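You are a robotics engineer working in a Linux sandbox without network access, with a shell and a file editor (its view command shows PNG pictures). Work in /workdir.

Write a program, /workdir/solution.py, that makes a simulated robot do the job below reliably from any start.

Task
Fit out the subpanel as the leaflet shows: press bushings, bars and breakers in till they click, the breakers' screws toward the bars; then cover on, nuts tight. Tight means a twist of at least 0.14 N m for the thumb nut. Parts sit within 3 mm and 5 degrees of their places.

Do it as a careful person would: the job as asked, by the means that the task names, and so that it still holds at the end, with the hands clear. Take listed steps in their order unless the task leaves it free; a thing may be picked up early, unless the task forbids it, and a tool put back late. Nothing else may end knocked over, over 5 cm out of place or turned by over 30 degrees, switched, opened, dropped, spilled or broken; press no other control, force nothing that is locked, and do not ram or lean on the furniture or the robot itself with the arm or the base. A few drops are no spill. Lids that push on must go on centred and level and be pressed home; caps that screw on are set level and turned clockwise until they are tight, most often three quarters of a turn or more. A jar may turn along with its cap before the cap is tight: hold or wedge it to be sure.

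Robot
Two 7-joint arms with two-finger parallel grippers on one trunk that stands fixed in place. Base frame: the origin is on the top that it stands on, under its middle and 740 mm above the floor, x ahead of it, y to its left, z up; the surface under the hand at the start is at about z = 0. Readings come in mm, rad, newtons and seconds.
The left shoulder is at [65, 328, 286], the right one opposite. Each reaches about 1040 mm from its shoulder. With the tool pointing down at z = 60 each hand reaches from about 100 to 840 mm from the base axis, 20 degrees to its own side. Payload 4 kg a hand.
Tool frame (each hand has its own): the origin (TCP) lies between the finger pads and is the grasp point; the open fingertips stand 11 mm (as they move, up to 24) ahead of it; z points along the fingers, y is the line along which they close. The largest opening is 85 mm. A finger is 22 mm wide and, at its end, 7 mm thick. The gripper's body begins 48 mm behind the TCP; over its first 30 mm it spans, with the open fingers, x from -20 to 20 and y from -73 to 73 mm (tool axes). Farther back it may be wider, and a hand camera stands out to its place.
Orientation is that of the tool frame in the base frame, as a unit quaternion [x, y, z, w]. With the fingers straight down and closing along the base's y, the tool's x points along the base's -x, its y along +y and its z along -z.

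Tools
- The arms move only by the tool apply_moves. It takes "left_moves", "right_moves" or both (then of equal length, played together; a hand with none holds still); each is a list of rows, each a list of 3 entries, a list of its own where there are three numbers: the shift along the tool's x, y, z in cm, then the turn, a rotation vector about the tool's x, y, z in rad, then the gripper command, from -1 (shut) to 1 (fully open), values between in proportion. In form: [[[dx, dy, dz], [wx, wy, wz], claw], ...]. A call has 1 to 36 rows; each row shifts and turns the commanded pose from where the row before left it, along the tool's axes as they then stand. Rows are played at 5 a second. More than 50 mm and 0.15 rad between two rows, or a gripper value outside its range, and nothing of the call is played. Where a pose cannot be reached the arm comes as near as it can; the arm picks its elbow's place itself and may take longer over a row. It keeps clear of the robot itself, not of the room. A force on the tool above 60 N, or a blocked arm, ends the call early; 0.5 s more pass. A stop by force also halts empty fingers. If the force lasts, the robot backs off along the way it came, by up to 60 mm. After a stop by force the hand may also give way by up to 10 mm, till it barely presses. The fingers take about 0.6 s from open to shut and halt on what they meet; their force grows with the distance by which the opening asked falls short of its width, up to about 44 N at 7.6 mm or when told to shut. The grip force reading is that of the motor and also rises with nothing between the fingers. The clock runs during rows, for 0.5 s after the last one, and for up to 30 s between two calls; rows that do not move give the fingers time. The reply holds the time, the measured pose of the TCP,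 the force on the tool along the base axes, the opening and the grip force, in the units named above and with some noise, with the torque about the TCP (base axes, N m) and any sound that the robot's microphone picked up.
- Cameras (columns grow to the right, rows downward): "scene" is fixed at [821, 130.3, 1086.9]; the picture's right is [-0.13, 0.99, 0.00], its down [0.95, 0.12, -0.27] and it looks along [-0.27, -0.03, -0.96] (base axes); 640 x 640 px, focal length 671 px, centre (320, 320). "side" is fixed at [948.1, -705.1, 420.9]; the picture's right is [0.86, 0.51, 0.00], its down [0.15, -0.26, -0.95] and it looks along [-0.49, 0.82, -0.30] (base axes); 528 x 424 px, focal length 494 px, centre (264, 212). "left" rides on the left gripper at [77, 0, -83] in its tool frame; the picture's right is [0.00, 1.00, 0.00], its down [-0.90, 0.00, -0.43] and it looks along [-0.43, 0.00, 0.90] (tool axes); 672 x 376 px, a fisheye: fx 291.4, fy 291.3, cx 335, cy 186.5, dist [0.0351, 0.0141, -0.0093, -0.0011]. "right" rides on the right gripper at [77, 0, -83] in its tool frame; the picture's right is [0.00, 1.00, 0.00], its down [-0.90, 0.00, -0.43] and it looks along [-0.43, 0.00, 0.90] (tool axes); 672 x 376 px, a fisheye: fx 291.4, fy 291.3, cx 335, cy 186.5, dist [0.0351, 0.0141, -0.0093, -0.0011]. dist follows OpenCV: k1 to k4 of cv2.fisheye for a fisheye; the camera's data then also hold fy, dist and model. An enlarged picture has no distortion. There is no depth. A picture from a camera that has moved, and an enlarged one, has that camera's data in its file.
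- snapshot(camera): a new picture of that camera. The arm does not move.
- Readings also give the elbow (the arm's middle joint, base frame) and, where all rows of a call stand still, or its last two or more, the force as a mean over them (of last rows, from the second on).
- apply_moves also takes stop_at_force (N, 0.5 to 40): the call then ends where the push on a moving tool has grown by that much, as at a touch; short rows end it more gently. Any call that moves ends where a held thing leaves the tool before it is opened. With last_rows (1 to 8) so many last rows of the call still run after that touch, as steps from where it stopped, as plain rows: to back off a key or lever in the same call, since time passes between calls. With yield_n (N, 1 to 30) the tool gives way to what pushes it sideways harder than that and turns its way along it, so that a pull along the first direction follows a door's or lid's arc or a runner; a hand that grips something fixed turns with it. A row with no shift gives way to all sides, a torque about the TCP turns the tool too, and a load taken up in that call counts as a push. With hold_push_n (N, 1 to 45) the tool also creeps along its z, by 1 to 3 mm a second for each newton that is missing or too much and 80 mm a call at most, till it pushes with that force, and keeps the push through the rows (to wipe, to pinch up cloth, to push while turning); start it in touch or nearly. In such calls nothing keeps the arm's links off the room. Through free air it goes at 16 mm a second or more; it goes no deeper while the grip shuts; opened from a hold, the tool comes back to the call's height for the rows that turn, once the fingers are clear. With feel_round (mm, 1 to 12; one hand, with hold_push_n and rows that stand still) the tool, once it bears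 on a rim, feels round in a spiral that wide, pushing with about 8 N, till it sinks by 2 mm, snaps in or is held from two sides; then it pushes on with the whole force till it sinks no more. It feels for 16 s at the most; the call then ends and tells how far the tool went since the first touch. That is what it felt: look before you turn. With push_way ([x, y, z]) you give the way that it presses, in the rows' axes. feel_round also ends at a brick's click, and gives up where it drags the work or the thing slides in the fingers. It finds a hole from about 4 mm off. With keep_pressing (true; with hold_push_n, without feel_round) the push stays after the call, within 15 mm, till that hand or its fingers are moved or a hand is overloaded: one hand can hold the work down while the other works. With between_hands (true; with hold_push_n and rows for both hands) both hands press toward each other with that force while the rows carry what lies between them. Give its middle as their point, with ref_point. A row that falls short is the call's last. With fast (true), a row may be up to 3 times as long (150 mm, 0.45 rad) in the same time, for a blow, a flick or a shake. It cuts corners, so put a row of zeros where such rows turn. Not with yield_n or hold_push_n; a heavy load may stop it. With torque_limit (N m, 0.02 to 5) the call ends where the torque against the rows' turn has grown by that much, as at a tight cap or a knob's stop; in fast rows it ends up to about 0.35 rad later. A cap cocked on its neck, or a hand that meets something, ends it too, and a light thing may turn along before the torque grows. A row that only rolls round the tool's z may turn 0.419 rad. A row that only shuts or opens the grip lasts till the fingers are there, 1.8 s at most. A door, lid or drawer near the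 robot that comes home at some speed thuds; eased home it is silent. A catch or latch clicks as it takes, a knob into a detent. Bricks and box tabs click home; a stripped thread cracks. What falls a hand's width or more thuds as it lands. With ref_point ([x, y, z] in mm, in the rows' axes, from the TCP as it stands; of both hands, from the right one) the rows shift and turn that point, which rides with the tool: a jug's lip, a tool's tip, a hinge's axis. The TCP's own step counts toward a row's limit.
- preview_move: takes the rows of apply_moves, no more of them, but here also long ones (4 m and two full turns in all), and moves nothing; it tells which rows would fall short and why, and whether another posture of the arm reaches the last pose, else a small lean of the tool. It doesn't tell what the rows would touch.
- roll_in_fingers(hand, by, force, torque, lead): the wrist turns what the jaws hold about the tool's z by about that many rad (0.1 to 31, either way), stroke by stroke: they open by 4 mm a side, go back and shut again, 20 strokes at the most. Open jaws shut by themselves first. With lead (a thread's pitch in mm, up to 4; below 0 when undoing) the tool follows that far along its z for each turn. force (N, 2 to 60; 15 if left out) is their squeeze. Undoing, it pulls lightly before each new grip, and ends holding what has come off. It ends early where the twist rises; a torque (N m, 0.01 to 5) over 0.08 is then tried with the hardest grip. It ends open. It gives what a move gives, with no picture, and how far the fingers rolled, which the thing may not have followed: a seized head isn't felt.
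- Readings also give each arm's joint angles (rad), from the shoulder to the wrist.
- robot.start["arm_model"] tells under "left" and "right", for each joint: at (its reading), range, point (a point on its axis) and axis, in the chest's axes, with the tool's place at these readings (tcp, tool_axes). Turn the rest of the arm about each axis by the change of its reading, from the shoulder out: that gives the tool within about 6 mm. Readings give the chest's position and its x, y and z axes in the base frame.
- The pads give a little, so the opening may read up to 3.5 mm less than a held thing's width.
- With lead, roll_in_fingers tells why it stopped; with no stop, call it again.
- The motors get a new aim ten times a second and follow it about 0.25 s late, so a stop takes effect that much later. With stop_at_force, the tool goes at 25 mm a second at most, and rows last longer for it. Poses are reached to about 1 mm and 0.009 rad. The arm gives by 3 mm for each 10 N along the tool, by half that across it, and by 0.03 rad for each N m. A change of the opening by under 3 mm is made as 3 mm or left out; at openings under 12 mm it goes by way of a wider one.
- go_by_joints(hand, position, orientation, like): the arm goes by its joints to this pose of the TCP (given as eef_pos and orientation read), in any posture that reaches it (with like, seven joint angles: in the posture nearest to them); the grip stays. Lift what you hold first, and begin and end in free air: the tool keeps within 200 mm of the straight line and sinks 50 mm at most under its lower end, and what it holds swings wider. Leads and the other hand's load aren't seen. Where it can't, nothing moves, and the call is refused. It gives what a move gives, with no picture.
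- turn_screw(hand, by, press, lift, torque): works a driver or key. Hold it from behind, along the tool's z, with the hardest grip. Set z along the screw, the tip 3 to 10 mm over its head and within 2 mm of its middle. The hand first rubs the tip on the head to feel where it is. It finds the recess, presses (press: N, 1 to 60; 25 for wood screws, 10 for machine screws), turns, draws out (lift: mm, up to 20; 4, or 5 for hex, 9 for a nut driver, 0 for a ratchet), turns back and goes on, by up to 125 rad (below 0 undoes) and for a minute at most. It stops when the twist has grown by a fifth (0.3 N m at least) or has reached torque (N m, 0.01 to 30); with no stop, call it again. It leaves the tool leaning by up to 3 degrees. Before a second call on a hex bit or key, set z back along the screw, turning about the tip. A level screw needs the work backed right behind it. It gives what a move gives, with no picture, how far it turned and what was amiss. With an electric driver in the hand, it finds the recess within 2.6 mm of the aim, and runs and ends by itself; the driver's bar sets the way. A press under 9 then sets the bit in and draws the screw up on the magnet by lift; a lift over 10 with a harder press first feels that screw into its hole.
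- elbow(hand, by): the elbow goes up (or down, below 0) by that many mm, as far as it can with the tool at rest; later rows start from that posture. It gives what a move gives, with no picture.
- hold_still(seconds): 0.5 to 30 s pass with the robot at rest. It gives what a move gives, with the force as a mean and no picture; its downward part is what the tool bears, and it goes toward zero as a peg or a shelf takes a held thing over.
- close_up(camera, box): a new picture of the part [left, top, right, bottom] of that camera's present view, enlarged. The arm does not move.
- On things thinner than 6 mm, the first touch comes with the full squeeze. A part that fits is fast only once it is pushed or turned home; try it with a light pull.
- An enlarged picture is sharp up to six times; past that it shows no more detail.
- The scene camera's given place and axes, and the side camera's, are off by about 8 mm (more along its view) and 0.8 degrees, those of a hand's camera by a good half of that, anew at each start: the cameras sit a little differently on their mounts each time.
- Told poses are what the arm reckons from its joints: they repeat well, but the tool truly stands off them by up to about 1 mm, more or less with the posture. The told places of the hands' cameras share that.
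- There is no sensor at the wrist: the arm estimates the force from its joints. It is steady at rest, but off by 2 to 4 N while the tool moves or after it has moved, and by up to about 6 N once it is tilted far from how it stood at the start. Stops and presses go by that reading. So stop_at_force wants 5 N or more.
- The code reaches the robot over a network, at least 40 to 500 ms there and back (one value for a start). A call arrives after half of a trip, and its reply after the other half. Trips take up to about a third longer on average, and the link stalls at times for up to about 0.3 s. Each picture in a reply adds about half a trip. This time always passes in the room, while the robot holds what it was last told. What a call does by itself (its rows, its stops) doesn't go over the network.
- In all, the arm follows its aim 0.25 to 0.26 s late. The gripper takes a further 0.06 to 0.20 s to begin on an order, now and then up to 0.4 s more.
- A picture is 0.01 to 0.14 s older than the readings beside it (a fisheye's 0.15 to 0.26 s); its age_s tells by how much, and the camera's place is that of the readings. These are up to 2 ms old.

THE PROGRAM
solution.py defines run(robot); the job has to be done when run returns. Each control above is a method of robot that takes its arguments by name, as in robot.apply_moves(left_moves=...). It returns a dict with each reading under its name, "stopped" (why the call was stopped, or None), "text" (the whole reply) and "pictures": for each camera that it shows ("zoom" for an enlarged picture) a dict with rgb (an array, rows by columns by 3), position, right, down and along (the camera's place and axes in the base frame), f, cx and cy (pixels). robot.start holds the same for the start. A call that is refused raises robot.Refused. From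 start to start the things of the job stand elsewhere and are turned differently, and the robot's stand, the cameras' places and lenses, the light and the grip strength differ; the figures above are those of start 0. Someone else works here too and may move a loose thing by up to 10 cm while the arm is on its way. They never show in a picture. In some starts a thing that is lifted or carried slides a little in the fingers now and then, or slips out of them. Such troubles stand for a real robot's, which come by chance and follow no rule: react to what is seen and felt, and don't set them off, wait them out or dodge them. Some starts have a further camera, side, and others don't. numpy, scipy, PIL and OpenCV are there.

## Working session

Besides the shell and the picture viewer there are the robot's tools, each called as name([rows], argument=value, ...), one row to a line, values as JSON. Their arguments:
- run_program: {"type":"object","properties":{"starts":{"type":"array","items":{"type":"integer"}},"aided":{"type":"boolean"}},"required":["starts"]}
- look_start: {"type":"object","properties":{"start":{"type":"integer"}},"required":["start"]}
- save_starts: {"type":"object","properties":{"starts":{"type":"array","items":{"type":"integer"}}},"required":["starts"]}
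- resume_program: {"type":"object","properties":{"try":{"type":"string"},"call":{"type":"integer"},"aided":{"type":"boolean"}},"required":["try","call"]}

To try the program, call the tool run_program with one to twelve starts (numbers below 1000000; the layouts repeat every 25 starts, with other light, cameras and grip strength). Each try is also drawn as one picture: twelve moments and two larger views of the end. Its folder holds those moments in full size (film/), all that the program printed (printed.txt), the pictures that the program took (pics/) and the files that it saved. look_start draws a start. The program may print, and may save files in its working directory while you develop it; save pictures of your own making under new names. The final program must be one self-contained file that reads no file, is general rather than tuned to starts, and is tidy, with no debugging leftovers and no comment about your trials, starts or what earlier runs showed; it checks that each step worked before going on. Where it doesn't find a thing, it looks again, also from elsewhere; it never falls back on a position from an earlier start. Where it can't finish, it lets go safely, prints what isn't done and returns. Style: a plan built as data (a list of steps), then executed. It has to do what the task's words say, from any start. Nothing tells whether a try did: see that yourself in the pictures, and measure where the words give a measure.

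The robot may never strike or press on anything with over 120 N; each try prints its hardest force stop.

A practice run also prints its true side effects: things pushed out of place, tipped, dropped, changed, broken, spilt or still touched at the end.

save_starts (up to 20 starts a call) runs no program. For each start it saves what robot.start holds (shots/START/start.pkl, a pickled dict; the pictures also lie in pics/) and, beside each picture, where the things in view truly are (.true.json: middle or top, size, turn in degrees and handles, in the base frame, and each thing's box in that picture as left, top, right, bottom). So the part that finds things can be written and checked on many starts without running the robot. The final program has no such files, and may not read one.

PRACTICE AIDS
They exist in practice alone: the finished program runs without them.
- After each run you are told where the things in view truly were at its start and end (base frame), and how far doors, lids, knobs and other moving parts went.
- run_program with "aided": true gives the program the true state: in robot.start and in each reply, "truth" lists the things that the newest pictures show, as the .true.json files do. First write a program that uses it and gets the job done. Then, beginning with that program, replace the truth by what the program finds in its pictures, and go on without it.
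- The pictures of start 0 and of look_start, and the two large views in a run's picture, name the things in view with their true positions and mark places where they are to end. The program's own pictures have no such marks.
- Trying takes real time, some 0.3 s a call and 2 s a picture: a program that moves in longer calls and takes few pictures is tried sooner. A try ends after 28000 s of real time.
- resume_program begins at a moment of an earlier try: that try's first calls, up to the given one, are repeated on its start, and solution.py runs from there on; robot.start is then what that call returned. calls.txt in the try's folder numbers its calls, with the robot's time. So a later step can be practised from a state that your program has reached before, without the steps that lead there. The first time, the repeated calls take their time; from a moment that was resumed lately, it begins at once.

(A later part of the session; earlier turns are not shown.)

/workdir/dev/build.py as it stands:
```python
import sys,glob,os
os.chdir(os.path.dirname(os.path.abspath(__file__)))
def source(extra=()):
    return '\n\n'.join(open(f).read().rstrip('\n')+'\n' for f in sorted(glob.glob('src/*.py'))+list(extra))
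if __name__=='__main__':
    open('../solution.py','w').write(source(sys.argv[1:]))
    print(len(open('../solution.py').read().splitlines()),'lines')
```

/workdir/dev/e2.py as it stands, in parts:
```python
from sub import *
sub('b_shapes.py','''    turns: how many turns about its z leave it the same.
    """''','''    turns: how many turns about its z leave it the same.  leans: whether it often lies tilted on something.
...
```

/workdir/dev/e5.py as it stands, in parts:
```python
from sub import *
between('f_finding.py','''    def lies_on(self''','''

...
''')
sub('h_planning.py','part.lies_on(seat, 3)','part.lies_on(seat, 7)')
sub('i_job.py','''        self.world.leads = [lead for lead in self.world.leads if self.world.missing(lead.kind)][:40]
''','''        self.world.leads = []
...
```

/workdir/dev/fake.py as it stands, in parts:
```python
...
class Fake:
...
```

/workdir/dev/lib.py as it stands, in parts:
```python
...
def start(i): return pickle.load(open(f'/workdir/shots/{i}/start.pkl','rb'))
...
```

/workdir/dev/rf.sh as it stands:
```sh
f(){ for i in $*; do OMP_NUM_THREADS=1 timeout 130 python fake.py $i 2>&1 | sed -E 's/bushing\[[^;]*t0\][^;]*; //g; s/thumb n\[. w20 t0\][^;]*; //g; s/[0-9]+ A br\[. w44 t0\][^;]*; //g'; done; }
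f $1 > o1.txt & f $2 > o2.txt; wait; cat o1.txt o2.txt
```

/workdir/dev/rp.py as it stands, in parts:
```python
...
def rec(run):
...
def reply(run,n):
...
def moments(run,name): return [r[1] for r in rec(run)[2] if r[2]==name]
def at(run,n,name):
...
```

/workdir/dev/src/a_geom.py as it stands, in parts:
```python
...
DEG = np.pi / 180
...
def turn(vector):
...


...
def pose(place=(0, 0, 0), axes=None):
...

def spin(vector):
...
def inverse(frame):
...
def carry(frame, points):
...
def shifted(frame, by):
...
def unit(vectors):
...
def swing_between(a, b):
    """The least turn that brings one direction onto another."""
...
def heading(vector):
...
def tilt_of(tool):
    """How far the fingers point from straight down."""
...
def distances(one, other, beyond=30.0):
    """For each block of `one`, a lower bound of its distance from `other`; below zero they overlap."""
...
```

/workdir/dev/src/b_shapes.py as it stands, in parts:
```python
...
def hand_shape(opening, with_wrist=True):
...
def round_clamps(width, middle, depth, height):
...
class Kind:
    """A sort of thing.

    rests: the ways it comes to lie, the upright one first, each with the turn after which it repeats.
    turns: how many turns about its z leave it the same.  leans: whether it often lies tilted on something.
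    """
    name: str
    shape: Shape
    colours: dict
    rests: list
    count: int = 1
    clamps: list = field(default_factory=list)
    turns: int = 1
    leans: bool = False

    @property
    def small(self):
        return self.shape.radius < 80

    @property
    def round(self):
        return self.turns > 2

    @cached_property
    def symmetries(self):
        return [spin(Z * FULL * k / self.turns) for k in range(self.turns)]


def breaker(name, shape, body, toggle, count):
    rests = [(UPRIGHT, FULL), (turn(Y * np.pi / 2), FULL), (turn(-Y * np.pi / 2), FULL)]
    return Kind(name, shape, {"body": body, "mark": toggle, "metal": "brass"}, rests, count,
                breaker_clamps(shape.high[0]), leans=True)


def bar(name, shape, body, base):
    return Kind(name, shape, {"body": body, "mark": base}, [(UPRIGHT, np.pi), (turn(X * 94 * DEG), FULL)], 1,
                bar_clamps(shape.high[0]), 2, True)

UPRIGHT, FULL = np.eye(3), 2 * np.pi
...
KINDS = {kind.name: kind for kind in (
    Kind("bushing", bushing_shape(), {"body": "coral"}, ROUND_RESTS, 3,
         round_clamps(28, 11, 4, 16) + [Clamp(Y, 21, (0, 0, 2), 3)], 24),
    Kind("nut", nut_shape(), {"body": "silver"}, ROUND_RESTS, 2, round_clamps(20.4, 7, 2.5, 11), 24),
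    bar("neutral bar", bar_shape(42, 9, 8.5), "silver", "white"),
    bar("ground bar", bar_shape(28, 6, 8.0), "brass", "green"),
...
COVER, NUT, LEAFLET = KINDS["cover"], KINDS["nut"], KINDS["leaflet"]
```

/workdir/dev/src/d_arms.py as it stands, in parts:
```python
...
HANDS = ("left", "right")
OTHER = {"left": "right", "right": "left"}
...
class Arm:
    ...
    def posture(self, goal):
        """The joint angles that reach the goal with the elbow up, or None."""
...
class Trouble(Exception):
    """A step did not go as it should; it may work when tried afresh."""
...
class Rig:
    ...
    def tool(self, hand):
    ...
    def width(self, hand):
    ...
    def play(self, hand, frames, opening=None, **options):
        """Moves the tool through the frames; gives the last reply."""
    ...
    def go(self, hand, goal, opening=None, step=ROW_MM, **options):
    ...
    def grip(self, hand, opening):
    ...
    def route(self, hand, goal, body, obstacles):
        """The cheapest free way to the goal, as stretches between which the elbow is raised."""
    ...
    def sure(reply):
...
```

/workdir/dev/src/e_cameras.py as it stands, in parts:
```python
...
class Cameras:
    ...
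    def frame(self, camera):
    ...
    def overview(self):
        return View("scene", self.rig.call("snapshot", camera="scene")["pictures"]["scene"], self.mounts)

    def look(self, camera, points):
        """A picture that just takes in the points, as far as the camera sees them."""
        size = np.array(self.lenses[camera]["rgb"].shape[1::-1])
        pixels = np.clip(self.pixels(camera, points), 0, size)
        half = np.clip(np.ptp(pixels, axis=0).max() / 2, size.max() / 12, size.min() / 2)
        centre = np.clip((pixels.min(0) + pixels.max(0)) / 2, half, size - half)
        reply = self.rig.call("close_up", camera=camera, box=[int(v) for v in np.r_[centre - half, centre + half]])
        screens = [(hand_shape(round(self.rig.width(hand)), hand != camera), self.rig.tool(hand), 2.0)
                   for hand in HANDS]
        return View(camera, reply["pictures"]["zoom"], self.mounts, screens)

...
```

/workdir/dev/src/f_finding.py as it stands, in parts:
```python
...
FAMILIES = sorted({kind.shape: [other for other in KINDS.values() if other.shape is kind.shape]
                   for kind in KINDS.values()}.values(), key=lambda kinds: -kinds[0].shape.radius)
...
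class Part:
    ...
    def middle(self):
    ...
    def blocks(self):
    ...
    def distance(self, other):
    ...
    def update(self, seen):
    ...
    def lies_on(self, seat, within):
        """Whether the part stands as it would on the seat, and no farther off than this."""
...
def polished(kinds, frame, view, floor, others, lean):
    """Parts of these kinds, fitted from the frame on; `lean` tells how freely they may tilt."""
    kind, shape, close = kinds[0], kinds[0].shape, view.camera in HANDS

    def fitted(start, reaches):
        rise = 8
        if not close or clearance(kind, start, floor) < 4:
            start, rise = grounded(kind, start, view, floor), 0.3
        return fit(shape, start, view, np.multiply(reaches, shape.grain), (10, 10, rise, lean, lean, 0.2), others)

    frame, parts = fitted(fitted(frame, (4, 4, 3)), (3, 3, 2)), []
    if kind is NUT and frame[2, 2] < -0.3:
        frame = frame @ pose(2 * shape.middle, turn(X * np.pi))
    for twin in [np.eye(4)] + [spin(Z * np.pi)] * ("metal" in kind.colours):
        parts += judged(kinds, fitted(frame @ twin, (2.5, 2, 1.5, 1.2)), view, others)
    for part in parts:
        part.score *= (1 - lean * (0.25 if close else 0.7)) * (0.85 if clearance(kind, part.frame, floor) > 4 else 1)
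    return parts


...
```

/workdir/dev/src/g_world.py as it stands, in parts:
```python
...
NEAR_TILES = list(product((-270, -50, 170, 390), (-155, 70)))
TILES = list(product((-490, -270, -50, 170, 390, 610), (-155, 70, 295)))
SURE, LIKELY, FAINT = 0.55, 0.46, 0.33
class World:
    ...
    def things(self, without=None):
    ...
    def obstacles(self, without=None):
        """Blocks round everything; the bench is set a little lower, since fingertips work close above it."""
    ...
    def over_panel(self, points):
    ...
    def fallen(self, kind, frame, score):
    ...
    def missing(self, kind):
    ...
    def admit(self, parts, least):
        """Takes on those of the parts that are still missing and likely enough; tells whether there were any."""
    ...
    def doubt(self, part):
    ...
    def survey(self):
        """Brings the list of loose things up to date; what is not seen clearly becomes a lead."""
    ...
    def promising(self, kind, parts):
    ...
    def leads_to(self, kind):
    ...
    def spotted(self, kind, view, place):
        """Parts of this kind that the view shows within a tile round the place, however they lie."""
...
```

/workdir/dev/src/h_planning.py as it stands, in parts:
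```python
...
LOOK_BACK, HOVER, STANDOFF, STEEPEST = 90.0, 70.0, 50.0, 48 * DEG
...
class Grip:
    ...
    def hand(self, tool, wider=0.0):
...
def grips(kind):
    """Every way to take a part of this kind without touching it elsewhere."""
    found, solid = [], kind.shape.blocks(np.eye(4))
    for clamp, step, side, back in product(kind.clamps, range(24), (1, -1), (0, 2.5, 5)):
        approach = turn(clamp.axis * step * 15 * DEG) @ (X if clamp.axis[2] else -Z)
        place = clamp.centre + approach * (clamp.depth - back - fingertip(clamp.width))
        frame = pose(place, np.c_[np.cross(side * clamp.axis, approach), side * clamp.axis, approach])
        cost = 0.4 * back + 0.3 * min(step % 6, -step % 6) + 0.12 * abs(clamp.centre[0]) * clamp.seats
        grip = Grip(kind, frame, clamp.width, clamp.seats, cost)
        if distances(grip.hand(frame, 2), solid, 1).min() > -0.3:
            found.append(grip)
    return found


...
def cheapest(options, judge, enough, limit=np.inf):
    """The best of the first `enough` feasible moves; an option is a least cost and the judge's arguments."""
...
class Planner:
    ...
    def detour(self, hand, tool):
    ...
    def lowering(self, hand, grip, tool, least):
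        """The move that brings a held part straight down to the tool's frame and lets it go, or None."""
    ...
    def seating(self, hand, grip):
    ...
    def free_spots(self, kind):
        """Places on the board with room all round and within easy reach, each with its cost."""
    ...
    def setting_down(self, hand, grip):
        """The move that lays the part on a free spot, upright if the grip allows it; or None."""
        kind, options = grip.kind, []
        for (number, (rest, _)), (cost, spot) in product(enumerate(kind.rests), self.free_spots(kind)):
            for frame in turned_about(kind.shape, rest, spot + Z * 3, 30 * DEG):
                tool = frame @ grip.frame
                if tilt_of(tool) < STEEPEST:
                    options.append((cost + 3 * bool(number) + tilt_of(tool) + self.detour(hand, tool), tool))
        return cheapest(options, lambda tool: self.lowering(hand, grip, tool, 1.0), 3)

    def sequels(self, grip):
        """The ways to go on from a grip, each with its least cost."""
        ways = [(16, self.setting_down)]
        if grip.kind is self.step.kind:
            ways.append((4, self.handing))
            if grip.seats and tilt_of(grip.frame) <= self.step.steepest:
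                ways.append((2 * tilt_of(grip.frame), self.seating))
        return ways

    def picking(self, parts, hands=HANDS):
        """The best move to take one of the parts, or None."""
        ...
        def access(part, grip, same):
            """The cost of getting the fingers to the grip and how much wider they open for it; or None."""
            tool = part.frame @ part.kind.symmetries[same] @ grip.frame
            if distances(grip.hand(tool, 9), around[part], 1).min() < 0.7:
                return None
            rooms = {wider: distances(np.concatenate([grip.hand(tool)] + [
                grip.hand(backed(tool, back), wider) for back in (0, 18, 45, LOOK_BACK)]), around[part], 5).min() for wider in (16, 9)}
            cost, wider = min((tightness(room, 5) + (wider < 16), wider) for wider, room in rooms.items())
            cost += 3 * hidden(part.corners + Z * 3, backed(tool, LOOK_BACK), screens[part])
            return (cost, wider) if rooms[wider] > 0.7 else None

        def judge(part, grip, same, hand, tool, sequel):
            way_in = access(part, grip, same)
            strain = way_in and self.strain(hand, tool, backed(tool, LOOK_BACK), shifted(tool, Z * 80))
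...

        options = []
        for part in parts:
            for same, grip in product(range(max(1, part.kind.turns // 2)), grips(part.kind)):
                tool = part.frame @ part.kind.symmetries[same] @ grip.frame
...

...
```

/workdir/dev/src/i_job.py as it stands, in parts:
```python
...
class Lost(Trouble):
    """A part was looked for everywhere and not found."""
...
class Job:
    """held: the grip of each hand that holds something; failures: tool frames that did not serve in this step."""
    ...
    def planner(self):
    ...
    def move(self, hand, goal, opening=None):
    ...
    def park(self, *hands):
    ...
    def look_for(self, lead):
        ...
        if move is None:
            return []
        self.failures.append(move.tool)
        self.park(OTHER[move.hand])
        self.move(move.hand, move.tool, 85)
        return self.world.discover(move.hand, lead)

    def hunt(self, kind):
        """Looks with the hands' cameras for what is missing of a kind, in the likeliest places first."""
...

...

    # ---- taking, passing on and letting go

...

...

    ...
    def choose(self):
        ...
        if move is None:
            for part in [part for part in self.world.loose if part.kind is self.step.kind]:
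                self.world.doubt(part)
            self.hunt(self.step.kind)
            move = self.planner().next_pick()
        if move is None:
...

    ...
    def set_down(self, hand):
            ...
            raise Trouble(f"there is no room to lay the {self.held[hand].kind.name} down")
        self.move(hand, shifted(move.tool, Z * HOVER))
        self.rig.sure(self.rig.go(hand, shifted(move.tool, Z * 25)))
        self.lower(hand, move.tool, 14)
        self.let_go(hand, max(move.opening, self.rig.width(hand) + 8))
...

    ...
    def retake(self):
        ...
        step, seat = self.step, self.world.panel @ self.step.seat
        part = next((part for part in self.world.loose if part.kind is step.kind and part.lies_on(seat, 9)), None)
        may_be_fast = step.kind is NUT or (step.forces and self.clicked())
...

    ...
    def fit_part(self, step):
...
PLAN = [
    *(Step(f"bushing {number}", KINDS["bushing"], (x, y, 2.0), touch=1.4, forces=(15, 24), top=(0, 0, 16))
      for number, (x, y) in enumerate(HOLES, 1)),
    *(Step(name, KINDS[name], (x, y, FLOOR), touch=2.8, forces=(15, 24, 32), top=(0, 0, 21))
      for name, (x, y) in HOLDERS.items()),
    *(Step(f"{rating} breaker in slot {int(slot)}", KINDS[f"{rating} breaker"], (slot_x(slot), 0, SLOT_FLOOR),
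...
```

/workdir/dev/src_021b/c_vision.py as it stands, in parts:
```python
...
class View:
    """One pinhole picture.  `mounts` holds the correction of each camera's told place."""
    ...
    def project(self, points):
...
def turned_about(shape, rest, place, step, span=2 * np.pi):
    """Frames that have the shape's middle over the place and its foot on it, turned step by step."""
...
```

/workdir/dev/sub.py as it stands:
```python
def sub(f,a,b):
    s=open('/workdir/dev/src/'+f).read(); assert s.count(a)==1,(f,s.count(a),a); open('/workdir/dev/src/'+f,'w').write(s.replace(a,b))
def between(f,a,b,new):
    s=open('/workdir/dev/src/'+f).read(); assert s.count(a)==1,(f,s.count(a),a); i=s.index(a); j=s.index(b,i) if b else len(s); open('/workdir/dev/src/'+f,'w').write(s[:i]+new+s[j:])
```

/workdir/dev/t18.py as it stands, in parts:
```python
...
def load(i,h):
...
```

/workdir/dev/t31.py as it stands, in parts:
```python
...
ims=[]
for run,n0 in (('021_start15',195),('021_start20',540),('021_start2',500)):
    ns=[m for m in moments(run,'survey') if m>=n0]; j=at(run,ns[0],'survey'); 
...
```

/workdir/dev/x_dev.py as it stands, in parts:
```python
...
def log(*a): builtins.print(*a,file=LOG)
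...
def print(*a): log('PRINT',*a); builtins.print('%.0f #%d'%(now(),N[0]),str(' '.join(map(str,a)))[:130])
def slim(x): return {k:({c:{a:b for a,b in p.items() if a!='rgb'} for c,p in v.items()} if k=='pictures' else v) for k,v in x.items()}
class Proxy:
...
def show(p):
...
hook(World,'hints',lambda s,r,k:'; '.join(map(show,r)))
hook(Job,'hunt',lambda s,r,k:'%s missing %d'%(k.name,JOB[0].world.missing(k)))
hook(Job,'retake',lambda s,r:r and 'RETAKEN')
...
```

```bash
cd /workdir/dev; cat > t34.py <<'EOF'
"""Dry run: can a dropped part be brought to its seat from any rest and place?"""
from fake import *
from scipy.spatial import ConvexHull
rng=np.random.default_rng(int(sys.argv[1])); where=sys.argv[2]
def rests(kind):
    c=kind.shape.corners; H=ConvexHull(c); com=kind.shape.middle*[1,1,.9]; out=[]
    for eq,sim in zip(H.equations,H.simplices):
        p=com-eq[:3]*(eq[:3]@com+eq[3]); w=np.linalg.lstsq(np.r_[c[sim].T,[[1,1,1]]],np.r_[p,1],rcond=None)[0]
        if w.min()>-1e-6 and not any(eq[:3]@o>.99 for o in out) and not(kind.round and abs(eq[2])<.5 and any(abs(o[2])<.5 for o in out)): out.append(eq[:3])
    return out
R={k:rests(k) for k in KINDS.values() if k.clamps and k.small}
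lib.PATIENCE=1; t00=time.time()
while time.time()-t00<float(sys.argv[3]):
    i=rng.choice([0,1,2,4,5,6,7,9,12,13,16,17]); n=rng.choice([0,2,3,4,5,6,8,9,11,13,14]); st=PLAN[n]; kind=st.kind
    f=Fake(i); job=Job(f); M,P=pickle.load(open(f'../runs/012_start{i}/cal.pkl','rb')); W=job.world; job.park(*HANDS); W.panel=W.bench=P
    W.seats=[(s.kind,s.seat) for s in PLAN[:n]]; job.rig.clicks=min(n,12)
    for nm,fr,sc in pickle.load(open(f'../runs/012_start{i}/parts.pkl','rb')):
        if KINDS[nm] is not kind and W.missing(KINDS[nm])>0: W.loose.append(Part(KINDS[nm],fr,sc))
    for _ in range(300):
        down=R[kind][rng.integers(len(R[kind]))]
        if kind is NUT and down[2]>.5: continue
        A=turn(Z*rng.uniform(0,7))@turn(swing_between(down+1e-7,-Z)); xy=rng.uniform([-115,-90],[115,90]) if where=='panel' else rng.uniform([-340,-210],[340,110])
        part=W.fallen(kind,pose(carry(P,(*xy,0)),A)@pose(-kind.shape.middle),.7)
        if (where=='panel' or not W.over_panel(part.middle)) and all(part.distance(t)>-.6 for t in W.things()): break
    W.loose.append(part); f0=part.frame
    W.survey=W.inspect=W.measure_panel=W.measure_stud=lambda *a:None; job.in_place=lambda *a:True; job.hunt=lambda k:None; job.examine=lambda h,k:job.held[k].part(job.rig.tool(k))
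    W.doubt=lambda p:None; job.lower=lambda hand,tool,beyond:job.rig.go(hand,tool); co=job.close_on; held={}; ev=[]; f.width=lambda h:held.get(h,0)
    def close_on(h,g,tool,*a): held[h]=g.width; ev.append('%s%d/%d'%(h[0].upper(),g.width,tilt_of(tool)/DEG)); co(h,g,tool,*a)
    job.close_on=close_on; sd=job.set_down; job.set_down=lambda h:(ev.append('down'),sd(h)); t=time.time()
    try: job.fit_part(st); res=''
    except Trouble as e: res='FAIL '+str(e)[-25:]
    fr=inverse(P)@f0
    print(i,st.name[:7],n,(10*fr[2,:3]).round().astype(int),carry(fr,kind.shape.middle).round().astype(int)[:2],'y%d'%(heading(fr[:3,0])/DEG),' '.join(ev),res,'%.0fs'%(time.time()-t),flush=True)
EOF
(OMP_NUM_THREADS=1 timeout 280 python t34.py 1 panel 200 > o1.txt 2>&1 &) ; OMP_NUM_THREADS=1 timeout 280 python t34.py 2 board 200 > o2.txt 2>&1; sleep 15; wc -l o1.txt o2.txt; grep -c FAIL o1.txt o2.txt; head -60 o1.txt; echo; grep "FAIL\|down\|!!" o2.txt
```

```text
  47 o1.txt
  20 o2.txt
  67 total
o1.txt:3
o2.txt:1
6 20 A br 6 [  0   3 -10] [ 75 -16] y80 R72/18 L44/90  21s
9 15 A br 8 [  0 -10   0] [52  7] y-64 R24/0 L44/45  4s
17 thumb n 14 [ 0  0 10] [ 58 -63] y160 R20/0  1s
7 thumb n 13 [ 0  0 10] [82 65] y-57 R20/0  1s
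2 thumb n 13 [ 0  0 10] [ 77 -39] y-116 L20/0  1s
6 neutral 3 [10  0 -2] [ 91 -14] y-76 L21/11 R12/45  5s
7 15 A br 8 [  0 -10   0] [ 37 -46] y-95 L24/45 down L44/0  6s
12 15 A br 11 [  0   3 -10] [76 29] y33  FAIL 15 A breaker can be taken 3s
4 60 A br 5 [10  0  0] [  4 -22] y-150 L72/0 R44/45  1s
2 20 A br 6 [10  0  0] [19  6] y-69 R72/0 L44/44  2s
0 bushing 0 [ 0  0 10] [-25 -35] y167 L28/0  2s
6 bushing 0 [  0   0 -10] [ 41 -10] y118 L21/0 R28/90  7s
1 bushing 2 [ 0  0 10] [25 68] y90 L28/0  5s
4 20 A br 6 [ 0 10  0] [ 43 -13] y142 R24/0 L44/45  3s
9 bushing 0 [  0   0 -10] [30 78] y108 L21/0 R28/89  8s
9 bushing 0 [  0   0 -10] [43 20] y-21 L21/0 R28/89  5s
7 thumb n 14 [ 0  0 10] [-102   51] y-59 R20/0  1s
17 bushing 2 [  0   0 -10] [-85 -14] y117 L21/0 R28/89  4s
6 ground  4 [-10   0  -2] [ 96 -61] y137 L14/3 R12/52  6s
5 15 A br 11 [  0 -10   0] [96  8] y-174 L58/44 down L72/0 R44/45  9s
0 thumb n 14 [ 0  0 10] [-41  80] y-126 L20/0  1s
17 15 A br 8 [10  0  0] [ 45 -16] y-135 L44/0 down L72/0 R44/44  5s
5 bushing 0 [ 0  0 10] [75 -2] y77 R28/0  3s
9 bushing 2 [  0   0 -10] [-45  13] y-46 L21/0 R28/89  5s
5 neutral 3 [ 0  0 10] [ 16 -26] y-17 L12/0  0s
13 bushing 2 [ 0  0 10] [-79 -59] y-88 R28/0  1s
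6 thumb n 14 [ 0  0 10] [-2 86] y-79 R20/0  1s
17 thumb n 14 [ 0  0 10] [45 71] y108 R20/0  1s
1 bushing 2 [ 0  0 10] [-65   2] y113 L28/0  1s
4 bushing 0 [ 0  0 10] [60 -3] y-156 L28/0  3s
13 30 A br 9 [ 0 -7 -7] [64  9] y-26 R24/16 L44/59  6s
6 bushing 0 [  0   0 -10] [ 83 -67] y-72 L21/0 R28/90  6s
4 bushing 2 [ 0  0 10] [-40   0] y88 L28/0  1s
0 bushing 2 [ 0  0 10] [-58  19] y32 L28/0  1s
12 bushing 2 [  0   0 -10] [-83 -63] y86 R21/0 L28/89  5s
12 bushing 2 [  0   0 -10] [99 30] y106 R21/0 L28/89  7s
1 60 A br 5 [-10   0   0] [16  0] y97 L72/0 R44/45  2s
7 15 A br 8 [  0 -10   0] [32 17] y-164 R44/45 down L72/0 R44/45  11s
9 15 A br 8 [ 0  0 10] [ 90 -11] y-164 L44/0  0s
12 15 A br 11 [ 0 10  0] [99 27] y175 R44/45 down L72/0 R44/44  7s
12 30 A br 9 [  0   3 -10] [62 21] y174 L72/18 R44/90  12s
6 bushing 0 [ 0  0 10] [-11  -9] y-152 R28/0  3s
5 30 A br 9 [10  0  0] [79  7] y-61 R72/0 L44/44  1s
17 bushing 0 [ 0  0 10] [-13  70] y-9  FAIL no bushing can be taken 0s
12 thumb n 13 [ 0  0 10] [-67  67] y-148 R20/0  1s
6 30 A br 9 [10  0  0] [87 24] y-61  FAIL 30 A breaker can be taken 0s
16 60 A br 5 [ 0 -7 -7] [-39  18] y-18 R49/16 L44/59  6s

0 thumb n 13 [9 5 0] [-236  -72] y-84 R20/3 down R20/0 down R20/0 down R20/0 down R20/0 down R20/0 down R20/0 down R20/0 down R20/0 down R20/0 down FAIL cannot be brought upright 91s
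```

```bash
cd /workdir/dev; python - <<'EOF'
from sub import *
sub('h_planning.py','cost + 3 * bool(number)','cost + 8 * bool(number)')
s=open('t34.py').read()
s=s.replace("lib.PATIENCE=1;","for k in (NUT,KINDS['bushing']): R[k]=[X]\nlib.PATIENCE=1;").replace("rng.choice([0,2,3,4,5,6,8,9,11,13,14])","rng.choice([0,2,13,14])")
open('t35.py','w').write(s)
EOF
(OMP_NUM_THREADS=1 timeout 200 python t35.py 1 panel 100 > o1.txt 2>&1 &) ; OMP_NUM_THREADS=1 timeout 200 python t35.py 2 board 100 > o2.txt 2>&1; sleep 15; cut -c1-150 o1.txt; echo; cut -c1-150 o2.txt
```

```text
6 thumb n 13 [-10   0   0] [-82  81] y156 R11/0 down R11/0 down R11/0 down R11/0 down R11/0 down R11/0 down R11/0 down R11/0 down R11/0 down R11/0 dow
2 bushing 2 [-10   0   0] [ 75 -16] y-9 L16/0 R28/45  7s

16 bushing 2 [-10   0   0] [ 155 -150] y60 L28/0 R28/45  9s
16 bushing 0 [-10   0   0] [ -74 -150] y94 L16/0 R28/45  8s
4 bushing 2 [-10   0   0] [266  38] y-20 L44/0 down L16/0 R28/45  6s
17 bushing 2 [-10   0   0] [-193 -178] y29 R16/0 L28/45  6s
7 bushing 0 [-10   0   0] [-263 -204] y16 R16/0 L28/45  6s
16 thumb n 14 [-10   0   0] [ 316 -137] y23 L11/14 down L20/0 down L20/0 down L20/0 down L20/0 down L20/0 down L20/0 down L20/0 down L20/0 down L20/0 
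```

```bash
cd /workdir/dev; cat > t36.py <<'EOF'
from fake import *
i=16; f=Fake(i); job=Job(f); M,P=pickle.load(open(f'../runs/012_start{i}/cal.pkl','rb')); W=job.world; job.park(*HANDS); W.panel=W.bench=P
job.step=PLAN[13]; W.seats=[(s.kind,s.seat) for s in PLAN[:13]]
part=W.fallen(NUT,pose(carry(P,(250,-100,0)),turn(Y*np.pi/2)),.7); W.loose=[part]; pl=job.planner(); ob=W.obstacles(part)
for g in grips(NUT):
    tool=part.frame@g.frame
    if tilt_of(tool)<STEEPEST and tilt_of(g.frame)<STEEPEST:
        m=pl.setting_down('right',g); print(g.width,g.cost,g.frame[:3,3],g.frame[:3,2],'cam up %.1f'%tool[2,0],'room %.1f'%distances(g.hand(tool,9),ob).min(),m and (round(m.cost,1),(m.tool@inverse(g.frame))[2,:3]))
m=pl.picking([part]); print(m.cost,m.grip.frame[:3,2],m.grip.width)
EOF
OMP_NUM_THREADS=1 python t36.py
```

```text
20.4 0.8999999999999999 [-15.43   0.    22.43] [ 0.71  0.   -0.71] cam up 0.7 room 3.1 (np.float64(2.9), array([0., 0., 1.]))
20.4 1.9 [-17.2   0.   24.2] [ 0.71  0.   -0.71] cam up 0.7 room 4.9 (np.float64(2.1), array([0., 0., 1.]))
20.4 2.9 [-18.97   0.    25.97] [ 0.71  0.   -0.71] cam up 0.7 room 6.7 (np.float64(2.1), array([0., 0., 1.]))
20.4 0.8999999999999999 [-15.43   0.    22.43] [ 0.71  0.   -0.71] cam up -0.7 room 3.1 (np.float64(3.7), array([-0.,  0.,  1.]))
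20.4 1.9 [-17.2   0.   24.2] [ 0.71  0.   -0.71] cam up -0.7 room 4.9 (np.float64(3.1), array([0., 0., 1.]))
20.4 2.9 [-18.97   0.    25.97] [ 0.71  0.   -0.71] cam up -0.7 room 6.7 (np.float64(3.1), array([0., 0., 1.]))
26.70868172984091 [1. 0. 0.] 11
```

```bash
cd /workdir/dev; python - <<'EOF'
from sub import *
sub('h_planning.py','cost + 8 * bool(number)','cost + 3 * bool(number)')
sub('h_planning.py','''        ways = [(16, self.setting_down)]
        if grip.kind is self.step.kind:
            ways.append((4, self.handing))
            if grip.seats and tilt_of(grip.frame) <= self.step.steepest:
                ways.append((2 * tilt_of(grip.frame), self.seating))
        return ways
''','''        if grip.kind is not self.step.kind:
            return [(0, self.setting_down)]
        tilt = tilt_of(grip.frame)
        ways = [(16 + 6 * (tilt > STEEPEST), self.setting_down), (4, self.handing)]
        return ways + [(2 * tilt, self.seating)] * bool(grip.seats and tilt <= self.step.steepest)
''')
sub('h_planning.py','''        if distances(grip.hand(frame, 2), solid, 1).min() > -0.3:''','''        if back <= clamp.depth + 1 and distances(grip.hand(frame, 2), solid, 1).min() > -0.3:''')
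EOF
(OMP_NUM_THREADS=1 timeout 200 python t35.py 1 panel 100 > o1.txt 2>&1 &) ; OMP_NUM_THREADS=1 timeout 200 python t35.py 2 board 100 > o2.txt 2>&1; sleep 15; cut -c1-120 o1.txt; echo; cut -c1-120 o2.txt
```

```text
6 thumb n 13 [-10   0   0] [-82  81] y156 L20/45 down L20/0  8s
2 bushing 2 [-10   0   0] [ 75 -16] y-9 L16/0 R28/45  7s
9 thumb n 13 [-10   0   0] [ 66 -35] y-92 L20/21 down L20/45 down L20/0  7s
1 bushing 2 [-10   0   0] [-22 -53] y143 R16/0 L28/44  9s
7 bushing 2 [-10   0   0] [-51  -3] y75 L16/0 R28/45  5s
1 thumb n 14 [-10   0   0] [-78  85] y-159 R20/45 down R20/0  6s
6 thumb n 13 [-10   0   0] [ 96 -83] y21 R20/45 down R20/0  6s
12 thumb n 13 [-10   0   0] [-81  58] y31 R20/45 down R20/0  5s
0 thumb n 13 [-10   0   0] [-71  54] y90 L11/0 down R20/44 down R20/0  16s
5 bushing 0 [-10   0   0] [82 65] y-147 R16/14 L28/45  6s
16 thumb n 14 [-10   0   0] [-52 -89] y9 R11/0 down R11/0 down R11/0 down R11/0 down R11/0 down R11/0 down R11/0 down R1

16 bushing 2 [-10   0   0] [ 155 -150] y60 L28/0 R28/45  5s
16 bushing 0 [-10   0   0] [ -74 -150] y94 L16/0 R28/45  7s
4 bushing 2 [-10   0   0] [266  38] y-20 L44/0 down L16/0 R28/45  5s
17 bushing 2 [-10   0   0] [-193 -178] y29 R16/0 L28/45  6s
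7 bushing 0 [-10   0   0] [-263 -204] y16 R16/0 L28/45  7s
16 thumb n 14 [-10   0   0] [ 316 -137] y23 L20/45 down L20/0  7s
1 thumb n 13 [-10   0   0] [-311 -115] y-47 R20/45 down R20/0  10s
6 thumb n 14 [-10   0   0] [-331 -115] y89 R20/0 down R20/44 down R20/0  15s
6 bushing 0 [-10   0   0] [-265 -192] y107 R16/0 L28/45  5s
7 thumb n 14 [-10   0   0] [-123 -194] y-46 R11/0 down R11/0 down R11/0 down R11/0 down R11/0 down R11/0 down R11/0 down
```

```bash
cd /workdir/dev; python - <<'EOF'
from sub import *
sub('b_shapes.py','''    leans: bool = False

''','''    leans: bool = False
    reversible: bool = False

''')
sub('b_shapes.py','''        return [spin(Z * FULL * k / self.turns) for k in range(self.turns)]
''','''        return [spin(Z * FULL * k / self.turns) for k in range(self.turns)]

    @cached_property
    def flip(self):
        return pose(2 * self.shape.middle, turn(X * np.pi))

    @cached_property
    def aliases(self):
        """The turns that leave it the same and bring other sides to the fingers."""
        turns = self.symmetries[:max(1, self.turns // 2)]
        return turns + [self.flip @ same for same in turns if self.reversible]
''')
sub('b_shapes.py','round_clamps(20.4, 7, 2.5, 11), 24),','round_clamps(20.4, 7, 2.5, 11), 24,\n         reversible=True),')
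sub('f_finding.py','''    if kind is NUT and frame[2, 2] < -0.3:
        frame = frame @ pose(2 * shape.middle, turn(X * np.pi))
''','''    if kind.reversible and frame[2, 2] < -0.3:
        frame = frame @ kind.flip
''')
s=open('src/h_planning.py').read().replace('part.kind.symmetries[same]','part.kind.aliases[same]').replace('range(max(1, part.kind.turns // 2))','range(len(part.kind.aliases))'); open('src/h_planning.py','w').write(s)
sub('i_job.py','''        self.move(hand, shifted(move.tool, Z * HOVER))
        self.rig.sure(self.rig.go(hand, shifted(move.tool, Z * 25)))
''','''        self.failures.append(move.tool)
        self.move(hand, shifted(move.tool, Z * HOVER))
        self.rig.sure(self.rig.go(hand, shifted(move.tool, Z * 25)))
''')
EOF
(OMP_NUM_THREADS=1 timeout 250 python t35.py 1 panel 150 > o1.txt 2>&1 &) ; OMP_NUM_THREADS=1 timeout 250 python t35.py 2 board 150 > o2.txt 2>&1; sleep 15; grep thumb o1.txt | cut -c1-120; echo; grep thumb o2.txt| cut -c1-120; grep -h FAIL o1.txt o2.txt | cut -c1-150
```

```text
6 thumb n 13 [-10   0   0] [-82  81] y156 L20/45 down L20/0  15s
9 thumb n 13 [-10   0   0] [ 66 -35] y-92 L20/21 down L20/45 down L20/0  14s
1 thumb n 14 [-10   0   0] [-78  85] y-159 R20/44 down R20/0  12s
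6 thumb n 13 [-10   0   0] [ 96 -83] y21 L20/44 down L20/0  13s
12 thumb n 13 [-10   0   0] [-81  58] y31 R20/45 down R20/0  9s
0 thumb n 13 [-10   0   0] [-71  54] y90 L11/0 down R20/44 down R20/0  29s

16 thumb n 14 [-10   0   0] [ 316 -137] y23 L20/45 down L20/0  10s
1 thumb n 13 [-10   0   0] [-311 -115] y-47 R20/45 down R20/0  14s
6 thumb n 14 [-10   0   0] [-331 -115] y89 R20/44 down R20/0  15s
7 thumb n 14 [-10   0   0] [-123 -194] y-46 R11/0 down R20/0 down R11/0 down R20/0 down R11/0 down R20/46 down FAIL hand
7 thumb n 14 [-10   0   0] [-123 -194] y-46 R11/0 down R20/0 down R11/0 down R20/0 down R11/0 down R20/46 down FAIL hand has no free way down 64s
```

```bash
cd /workdir/dev; cat > t36.py <<'EOF'
from fake import *
i=7; f=Fake(i); job=Job(f); M,P=pickle.load(open(f'../runs/012_start{i}/cal.pkl','rb')); W=job.world; job.park(*HANDS); W.panel=W.bench=P
job.step=PLAN[14]; W.seats=[(s.kind,s.seat) for s in PLAN[:14]]
for nm,fr,sc in pickle.load(open(f'../runs/012_start{i}/parts.pkl','rb')):
    if KINDS[nm] is not NUT and W.missing(KINDS[nm])>0: W.loose.append(Part(KINDS[nm],fr,sc)); print(nm,fr[:3,3])
pl=job.planner(); print([(round(c,1),carry(inverse(P),s)[:2].round()) for c,s in pl.free_spots(NUT)])
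for c,s in pl.free_spots(NUT)[:3]:
  for yaw in (0,45,90,135):
    part=W.fallen(NUT,pose(s,turn(Z*yaw*DEG)@turn(Y*np.pi/2)),.7); W.loose.append(part); pl=job.planner(); m=pl.picking([part]); W.loose.pop()
    d=pl.setting_down(m.hand,m.grip); print(s.round(),yaw,'%.1f'%m.cost,m.hand,m.grip.width,'%.0f'%(tilt_of(m.tool)/DEG),'down %.1f'%d.cost,d.tool[:3,3],d.tool[:3,2],job.rig.arms[m.hand].posture(d.tool))
EOF
OMP_NUM_THREADS=1 python t36.py
```

```text
leaflet [253.91  36.45   1.64]
tray [299.3  492.48   0.04]
[(0.0, array([-270.,  -50.])), (0.0, array([-250., -150.])), (0.0, array([-250.,   30.])), (0.0, array([ 230., -150.])), (0.0, array([230., -50.])), (0.0, array([-190.,  -70.])), (0.0, array([-170., -170.])), (0.0, array([310., -10.]))]
[ 487. -219.   14.] 0 27.6 right 11 0 down 4.3 [ 426.5  -138.84   49.54] [-0. -0. -1.] [ 0.48  0.63  0.    1.96 -0.    0.56 -1.52]
[ 487. -219.   14.] 45 27.7 right 11 0 down 4.4 [ 426.76 -218.84   49.54] [ 0.  0. -1.] [ 0.29  0.59  0.    2.06 -0.    0.5  -1.34]
[ 487. -219.   14.] 90 23.5 right 20.4 45 down 2.4 [ 586.69 -181.13   41.54] [-0.   -0.71 -0.71] [ 0.61  1.18 -0.    1.03  0.62  1.48 -2.41]
[ 487. -219.   14.] 135 23.9 right 20.4 45 down 2.2 [ 598.22 -223.37   41.54] [ 0.35 -0.61 -0.71] [ 0.6   0.97 -0.    1.58  1.02  0.98 -2.42]
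[ 587. -198.   14.] 0 27.6 right 11 0 down 4.2 [ 486.76 -218.65   49.54] [ 0.  0. -1.] [ 0.25  0.67  0.    1.87 -0.    0.6  -1.3 ]
[ 587. -198.   14.] 45 24.5 right 20.4 45 down 2.4 [ 486.76 -201.45   41.54] [ 0.   -0.71 -0.71] [ 0.68  1.01  0.    1.47  0.61  1.28 -2.62]
[ 587. -198.   14.] 90 23.5 right 20.4 45 down 2.1 [ 415.29 -213.8    41.54] [-0.35  0.61 -0.71] [-0.16  0.91 -0.    1.78 -0.66  1.11 -0.39]
[ 587. -198.   14.] 135 27.6 right 20.4 0 down 4.2 [ 487.51 -219.94   49.36] [ 0. -0. -1.] [ 0.25  0.67  0.    1.87 -0.    0.6  -1.3 ]
[ 407. -199.   14.] 0 25.1 right 20.4 45 down 2.2 [ 598.09 -183.37   41.54] [ 0.35 -0.61 -0.71] [ 0.66  1.01  0.    1.49  0.95  1.04 -2.38]
[ 407. -199.   14.] 45 27.7 right 11 0 down 4.2 [ 546.88 -258.45   49.54] [ 0.  0. -1.] [ 0.14  0.74  0.    1.68 -0.    0.72 -1.19]
[ 407. -199.   14.] 90 23.8 right 20.4 45 down 2.3 [ 538.28 -243.56   41.54] [ 0.35 -0.61 -0.71] [ 0.64  0.9  -0.    1.81  1.09  0.92 -2.59]
[ 407. -199.   14.] 135 23.3 right 20.4 45 down 2.2 [ 546.88 -241.25   41.54] [-0.   -0.71 -0.71] [ 0.56  1.05 -0.    1.36  0.67  1.29 -2.51]
```

```bash
cd /workdir/dev; python - <<'EOF'
from sub import *
between('h_planning.py','''    def setting_down(self''','''    def sequels''','''    def setting_down(self, hand, grip):
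        """The move that lays the part on a free spot, or None.

        It is set upright if the grip allows; else it is laid across the arm, where a leaning hand gets at it best.
        """
        kind, options = grip.kind, []
        for (number, (rest, _)), (cost, spot) in product(enumerate(kind.rests), self.free_spots(kind)):
            outward = unit((spot - self.rig.arms[hand].shoulder) * [1, 1, 0])
            for frame in turned_about(kind.shape, rest, spot + Z * 3, 30 * DEG):
                tool, lying = frame @ grip.frame, 3 * bool(number) + 2 * abs(frame[:3, 2] @ outward)
                if tilt_of(tool) < STEEPEST:
                    options.append((cost + lying + tilt_of(tool) + self.detour(hand, tool), tool))
        return cheapest(options, lambda tool: self.lowering(hand, grip, tool, 1.0), 3)

''')
EOF
cat > x_drop.py <<'EOF'
# ---- dev: lets go of parts on purpose, to practise finding them again
import zlib
RNG=[None]; PLANNED={}; P_DROP=0.5
def drop_now(j,hand):
    r=j.rig; w=r.width(hand); log('DROP',j.held[hand].kind.name,show(j.held[hand].part(r.tool(hand))))
    r.grip(hand,min(85,w+14)); r.play(hand,[r.aims[hand]]*3); r.rise=None; r.go(hand,shifted(r.aims[hand],Z*RNG[0].choice([45]))); r.grip(hand,0)
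    raise Trouble('dropped on purpose')
def due(j,phase):
    if RNG[0] is None: RNG[0]=np.random.default_rng(zlib.crc32(j.rig.robot.start['pictures']['scene']['rgb'].tobytes()))
    if j.step not in PLANNED: PLANNED[j.step]=RNG[0].choice(['lift','way','hover','low'],p=[.3,.25,.25,.2]) if RNG[0].random()<(P_DROP if j.step.kind.small else .7) else None
    if PLANNED[j.step]==phase: PLANNED[j.step]=None; return True
_pick=Job.pick
def pick(j,m):
    _pick(j,m); h=m.hand
    if due(j,'lift'): drop_now(j,h)
Job.pick=pick
_hover=Job.hover
def hover(j,h):
    if due(j,'way'):
        m=j.planner().seating(h,j.held[h]); g=shifted(m.tool,Z*HOVER); st=j.rig.route(h,g,j.held[h].body,np.r_[j.world.obstacles(),j.rig.blocks(OTHER[h])])
        if st and st[0]: j.rig.play(h,st[0][:max(1,int(len(st[0])*RNG[0].uniform(.3,.95)))])
        drop_now(j,h)
    m=_hover(j,h)
    if due(j,'hover'): drop_now(j,h)
    if due(j,'low'): j.rig.go(h,shifted(m.tool,j.world.panel[:3,:3]@j.step.aside+Z*(j.step.above+RNG[0].uniform(0,15))),step=10); drop_now(j,h)
    return m
Job.hover=hover
EOF
python build.py x_dev.py x_drop.py; cat > t37.py <<'EOF'
from rp import *
# survey + scene hints on the recorded first surveys of 021
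for run in ('021_start2','021_start15','021_start20'):
    n=moments(run,'survey')[0]; j=at(run,n,'survey'); W=j.world
    R=rec(run)[1]; k=n+1; V={}
    while R[k][2] in('close_up','snapshot') : 
        x=reply(run,k); p=x['pictures'].get('zoom') or x['pictures']['scene']; v=View('scene',p,j.cameras.mounts,[(hand_shape(85),j.rig.tool(h),2.) for h in HANDS]); k+=1
        key=None if 'scene' in x['pictures'] else min(TILES,key=lambda c:np.abs(v.project(carry(W.bench,(*c,20)))[0]-v.size/2).max()); V[key]=v
    W.scene=lambda kind,x,y:V[(x,y) if kind.small else None]
    t=time.time(); W.survey(); print(run,'%.0fs'%(time.time()-t),[(p.kind.name[:4],round(p.score,2)) for p in W.loose])
    for kind in KINDS.values():
        if kind.clamps and W.missing(kind):
            print('  ',kind.name,W.missing(kind),'leads',[(p.middle.round().astype(int).tolist(),round(float(p.score),2)) for p in W.leads_to(kind)])
            t=time.time(); H=W.promising(kind,[q for x,y in NEAR_TILES for q in W.spotted(kind,V[x,y],carry(W.bench,(x,y,0)))]); print('      hints %.0fs'%(time.time()-t),[(p.middle.round().astype(int).tolist(),round(float(p.score),2)) for p in H])
EOF
OMP_NUM_THREADS=1 python t37.py 2>&1 | sed 's/np.float64//g'
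```

```text
2436 lines
021_start2 46s [('cove', (0.8)), ('60 A', (0.77)), ('15 A', (0.8)), ('15 A', (0.78)), ('15 A', (0.7)), ('30 A', (0.57)), ('neut', (0.65)), ('grou', (0.81)), ('bush', (0.8)), ('bush', (0.73)), ('bush', (0.7)), ('nut', (0.65)), ('nut', (0.58)), ('leaf', (0.5)), ('tray', (0.37))]
   20 A breaker 2 leads [([678, 329, 26], 0.32), ([599, 118, 26], 0.26)]
      hints 98s [([256, 26, 31], 0.41), ([552, -12, 50], 0.35), ([678, 329, 26], 0.32), ([820, 104, 47], 0.32)]
021_start15 40s [('cove', (0.77)), ('60 A', (0.78)), ('15 A', (0.82)), ('15 A', (0.79)), ('30 A', (0.6)), ('20 A', (0.58)), ('bush', (0.73)), ('bush', (0.7)), ('bush', (0.69)), ('nut', (0.65)), ('nut', (0.65)), ('leaf', (0.51)), ('tray', (0.37))]
   neutral bar 1 leads [([716, 62, 21], 0.55)]
      hints 53s [([716, 62, 21], 0.55), ([622, -145, 39], 0.55), ([726, 258, 41], 0.46)]
   ground bar 1 leads [([498, -71, 26], 0.37), ([617, -140, 10], 0.37), ([736, 59, 24], 0.26)]
      hints 55s [([558, 179, 42], 0.54), ([711, 258, 28], 0.43), ([600, -151, 30], 0.43)]
   20 A breaker 1 leads [([712, 294, 12], 0.55)]
      hints 75s [([712, 294, 12], 0.55), ([498, -65, 47], 0.43), ([333, 115, 37], 0.37)]
   15 A breaker 1 leads [([535, 202, 26], 0.52), ([712, 294, 12], 0.25)]
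      hints 64s [([535, 202, 26], 0.52), ([498, -65, 47], 0.43), ([723, 43, 48], 0.35)]
Traceback (most recent call last):
  File "/workdir/dev/t37.py", line 10, in <module>
    t=time.time(); W.survey(); print(run,'%.0fs'%(time.time()-t),[(p.kind.name[:4],round(p.score,2)) for p in W.loose])
                   ~~~~~~~~^^
  File "/workdir/dev/src/g_world.py", line 101, in survey
    areas = [(self.mask(self.scene(kinds[0], x, y), None), self.bench @ pose((x, y, 0)), TILE)
                        ~~~~~~~~~~^^^^^^^^^^^^^^^^
  File "/workdir/dev/t37.py", line 9, in <lambda>
    W.scene=lambda kind,x,y:V[(x,y) if kind.small else None]
                            ~^^^^^^^^^^^^^^^^^^^^^^^^^^^^^^^
KeyError: (390, -155)
```

```bash
cd /workdir/dev; python - <<'EOF'
from sub import *
between('i_job.py','''    def hunt(self''','''    # ---- taking, passing on''','''    def follow_up(self, kind, leads):
        """Looks at one lead after another while a part of the kind is missing; gives what was seen."""
        found = []
        for lead in leads:
            found += self.look_for(lead)
            if not self.world.missing(kind):
                break
        return found

    def hunt(self, kinds):
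        """Looks with the hands' cameras for what is missing of these kinds, in the likeliest places first."""
        world, found = self.world, []
        for leads in (world.leads_to, world.hints, world.everywhere):
            for kind in kinds:
                if world.missing(kind) and (leads != world.everywhere or kind is self.step.kind):
                    if leads == world.hints:
                        self.park(*HANDS)
                    found += self.follow_up(kind, leads(kind))
            world.admit(found, FAINT if leads == world.everywhere else LIKELY)
        self.unfound.update({kind: world.missing(kind) for kind in kinds})

    def at_hand(self):
        return [part for part in self.world.loose if part.kind is self.step.kind]

    def take_stock(self):
        """Accounts for every part, since one that is not known of could be knocked or built in."""
        self.park(*HANDS)
        self.world.survey()
        if not self.at_hand():
            self.unfound.pop(self.step.kind, None)
        self.hunt([kind for kinds in FAMILIES for kind in kinds
                   if kind.clamps and self.world.missing(kind) > self.unfound.get(kind, 0)])
        self.unfound = {kind: min(count, self.world.missing(kind)) for kind, count in self.unfound.items()}
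        self.world.leads = []
        if not self.at_hand():
            raise Lost(f"no {self.step.kind.name} is seen")

''')
sub('i_job.py','''            for part in [part for part in self.world.loose if part.kind is self.step.kind]:
                self.world.doubt(part)
            self.hunt(self.step.kind)
''','''            for part in self.at_hand():
                self.world.doubt(part)
            self.hunt([self.step.kind])
''')
sub('i_job.py','''part = next((part for part in self.world.loose if part.kind is step.kind and part.lies_on(seat, 9)), None)''','''part = next((part for part in self.at_hand() if part.lies_on(seat, 9)), None)''')
s=open('x_dev.py').read()
s=s.replace("lambda s,r,k:'%s missing %d'%(k.name,JOB[0].world.missing(k))","lambda s,r,K:' '.join('%s:%d'%(k.name,JOB[0].world.missing(k)) for k in K)")
open('x_dev.py','w').write(s)
EOF
bash rf.sh "0" "6" | tail -3 | cut -c1-200; python build.py x_dev.py x_drop.py
```

```text
== start 0 robot 541 s 268 calls {'joints': 1, 'elbow': 5}
neutral[L w12 t0] 29s/0.7; ground [L w56 t16 R w12 t60] 62s/4.3; 15 A br[L w72 t4 R w44 t45] 58s/2.0; 20 A br[L w72 t0 R w44 t45] 50s/2.3; 15 A br[R w72 t8 L w44 t37] 67s/1.8; cover[R w12 t0] 33s/0.4;
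== start 6 robot 582 s 283 calls {'elbow': 8}
2447 lines
```

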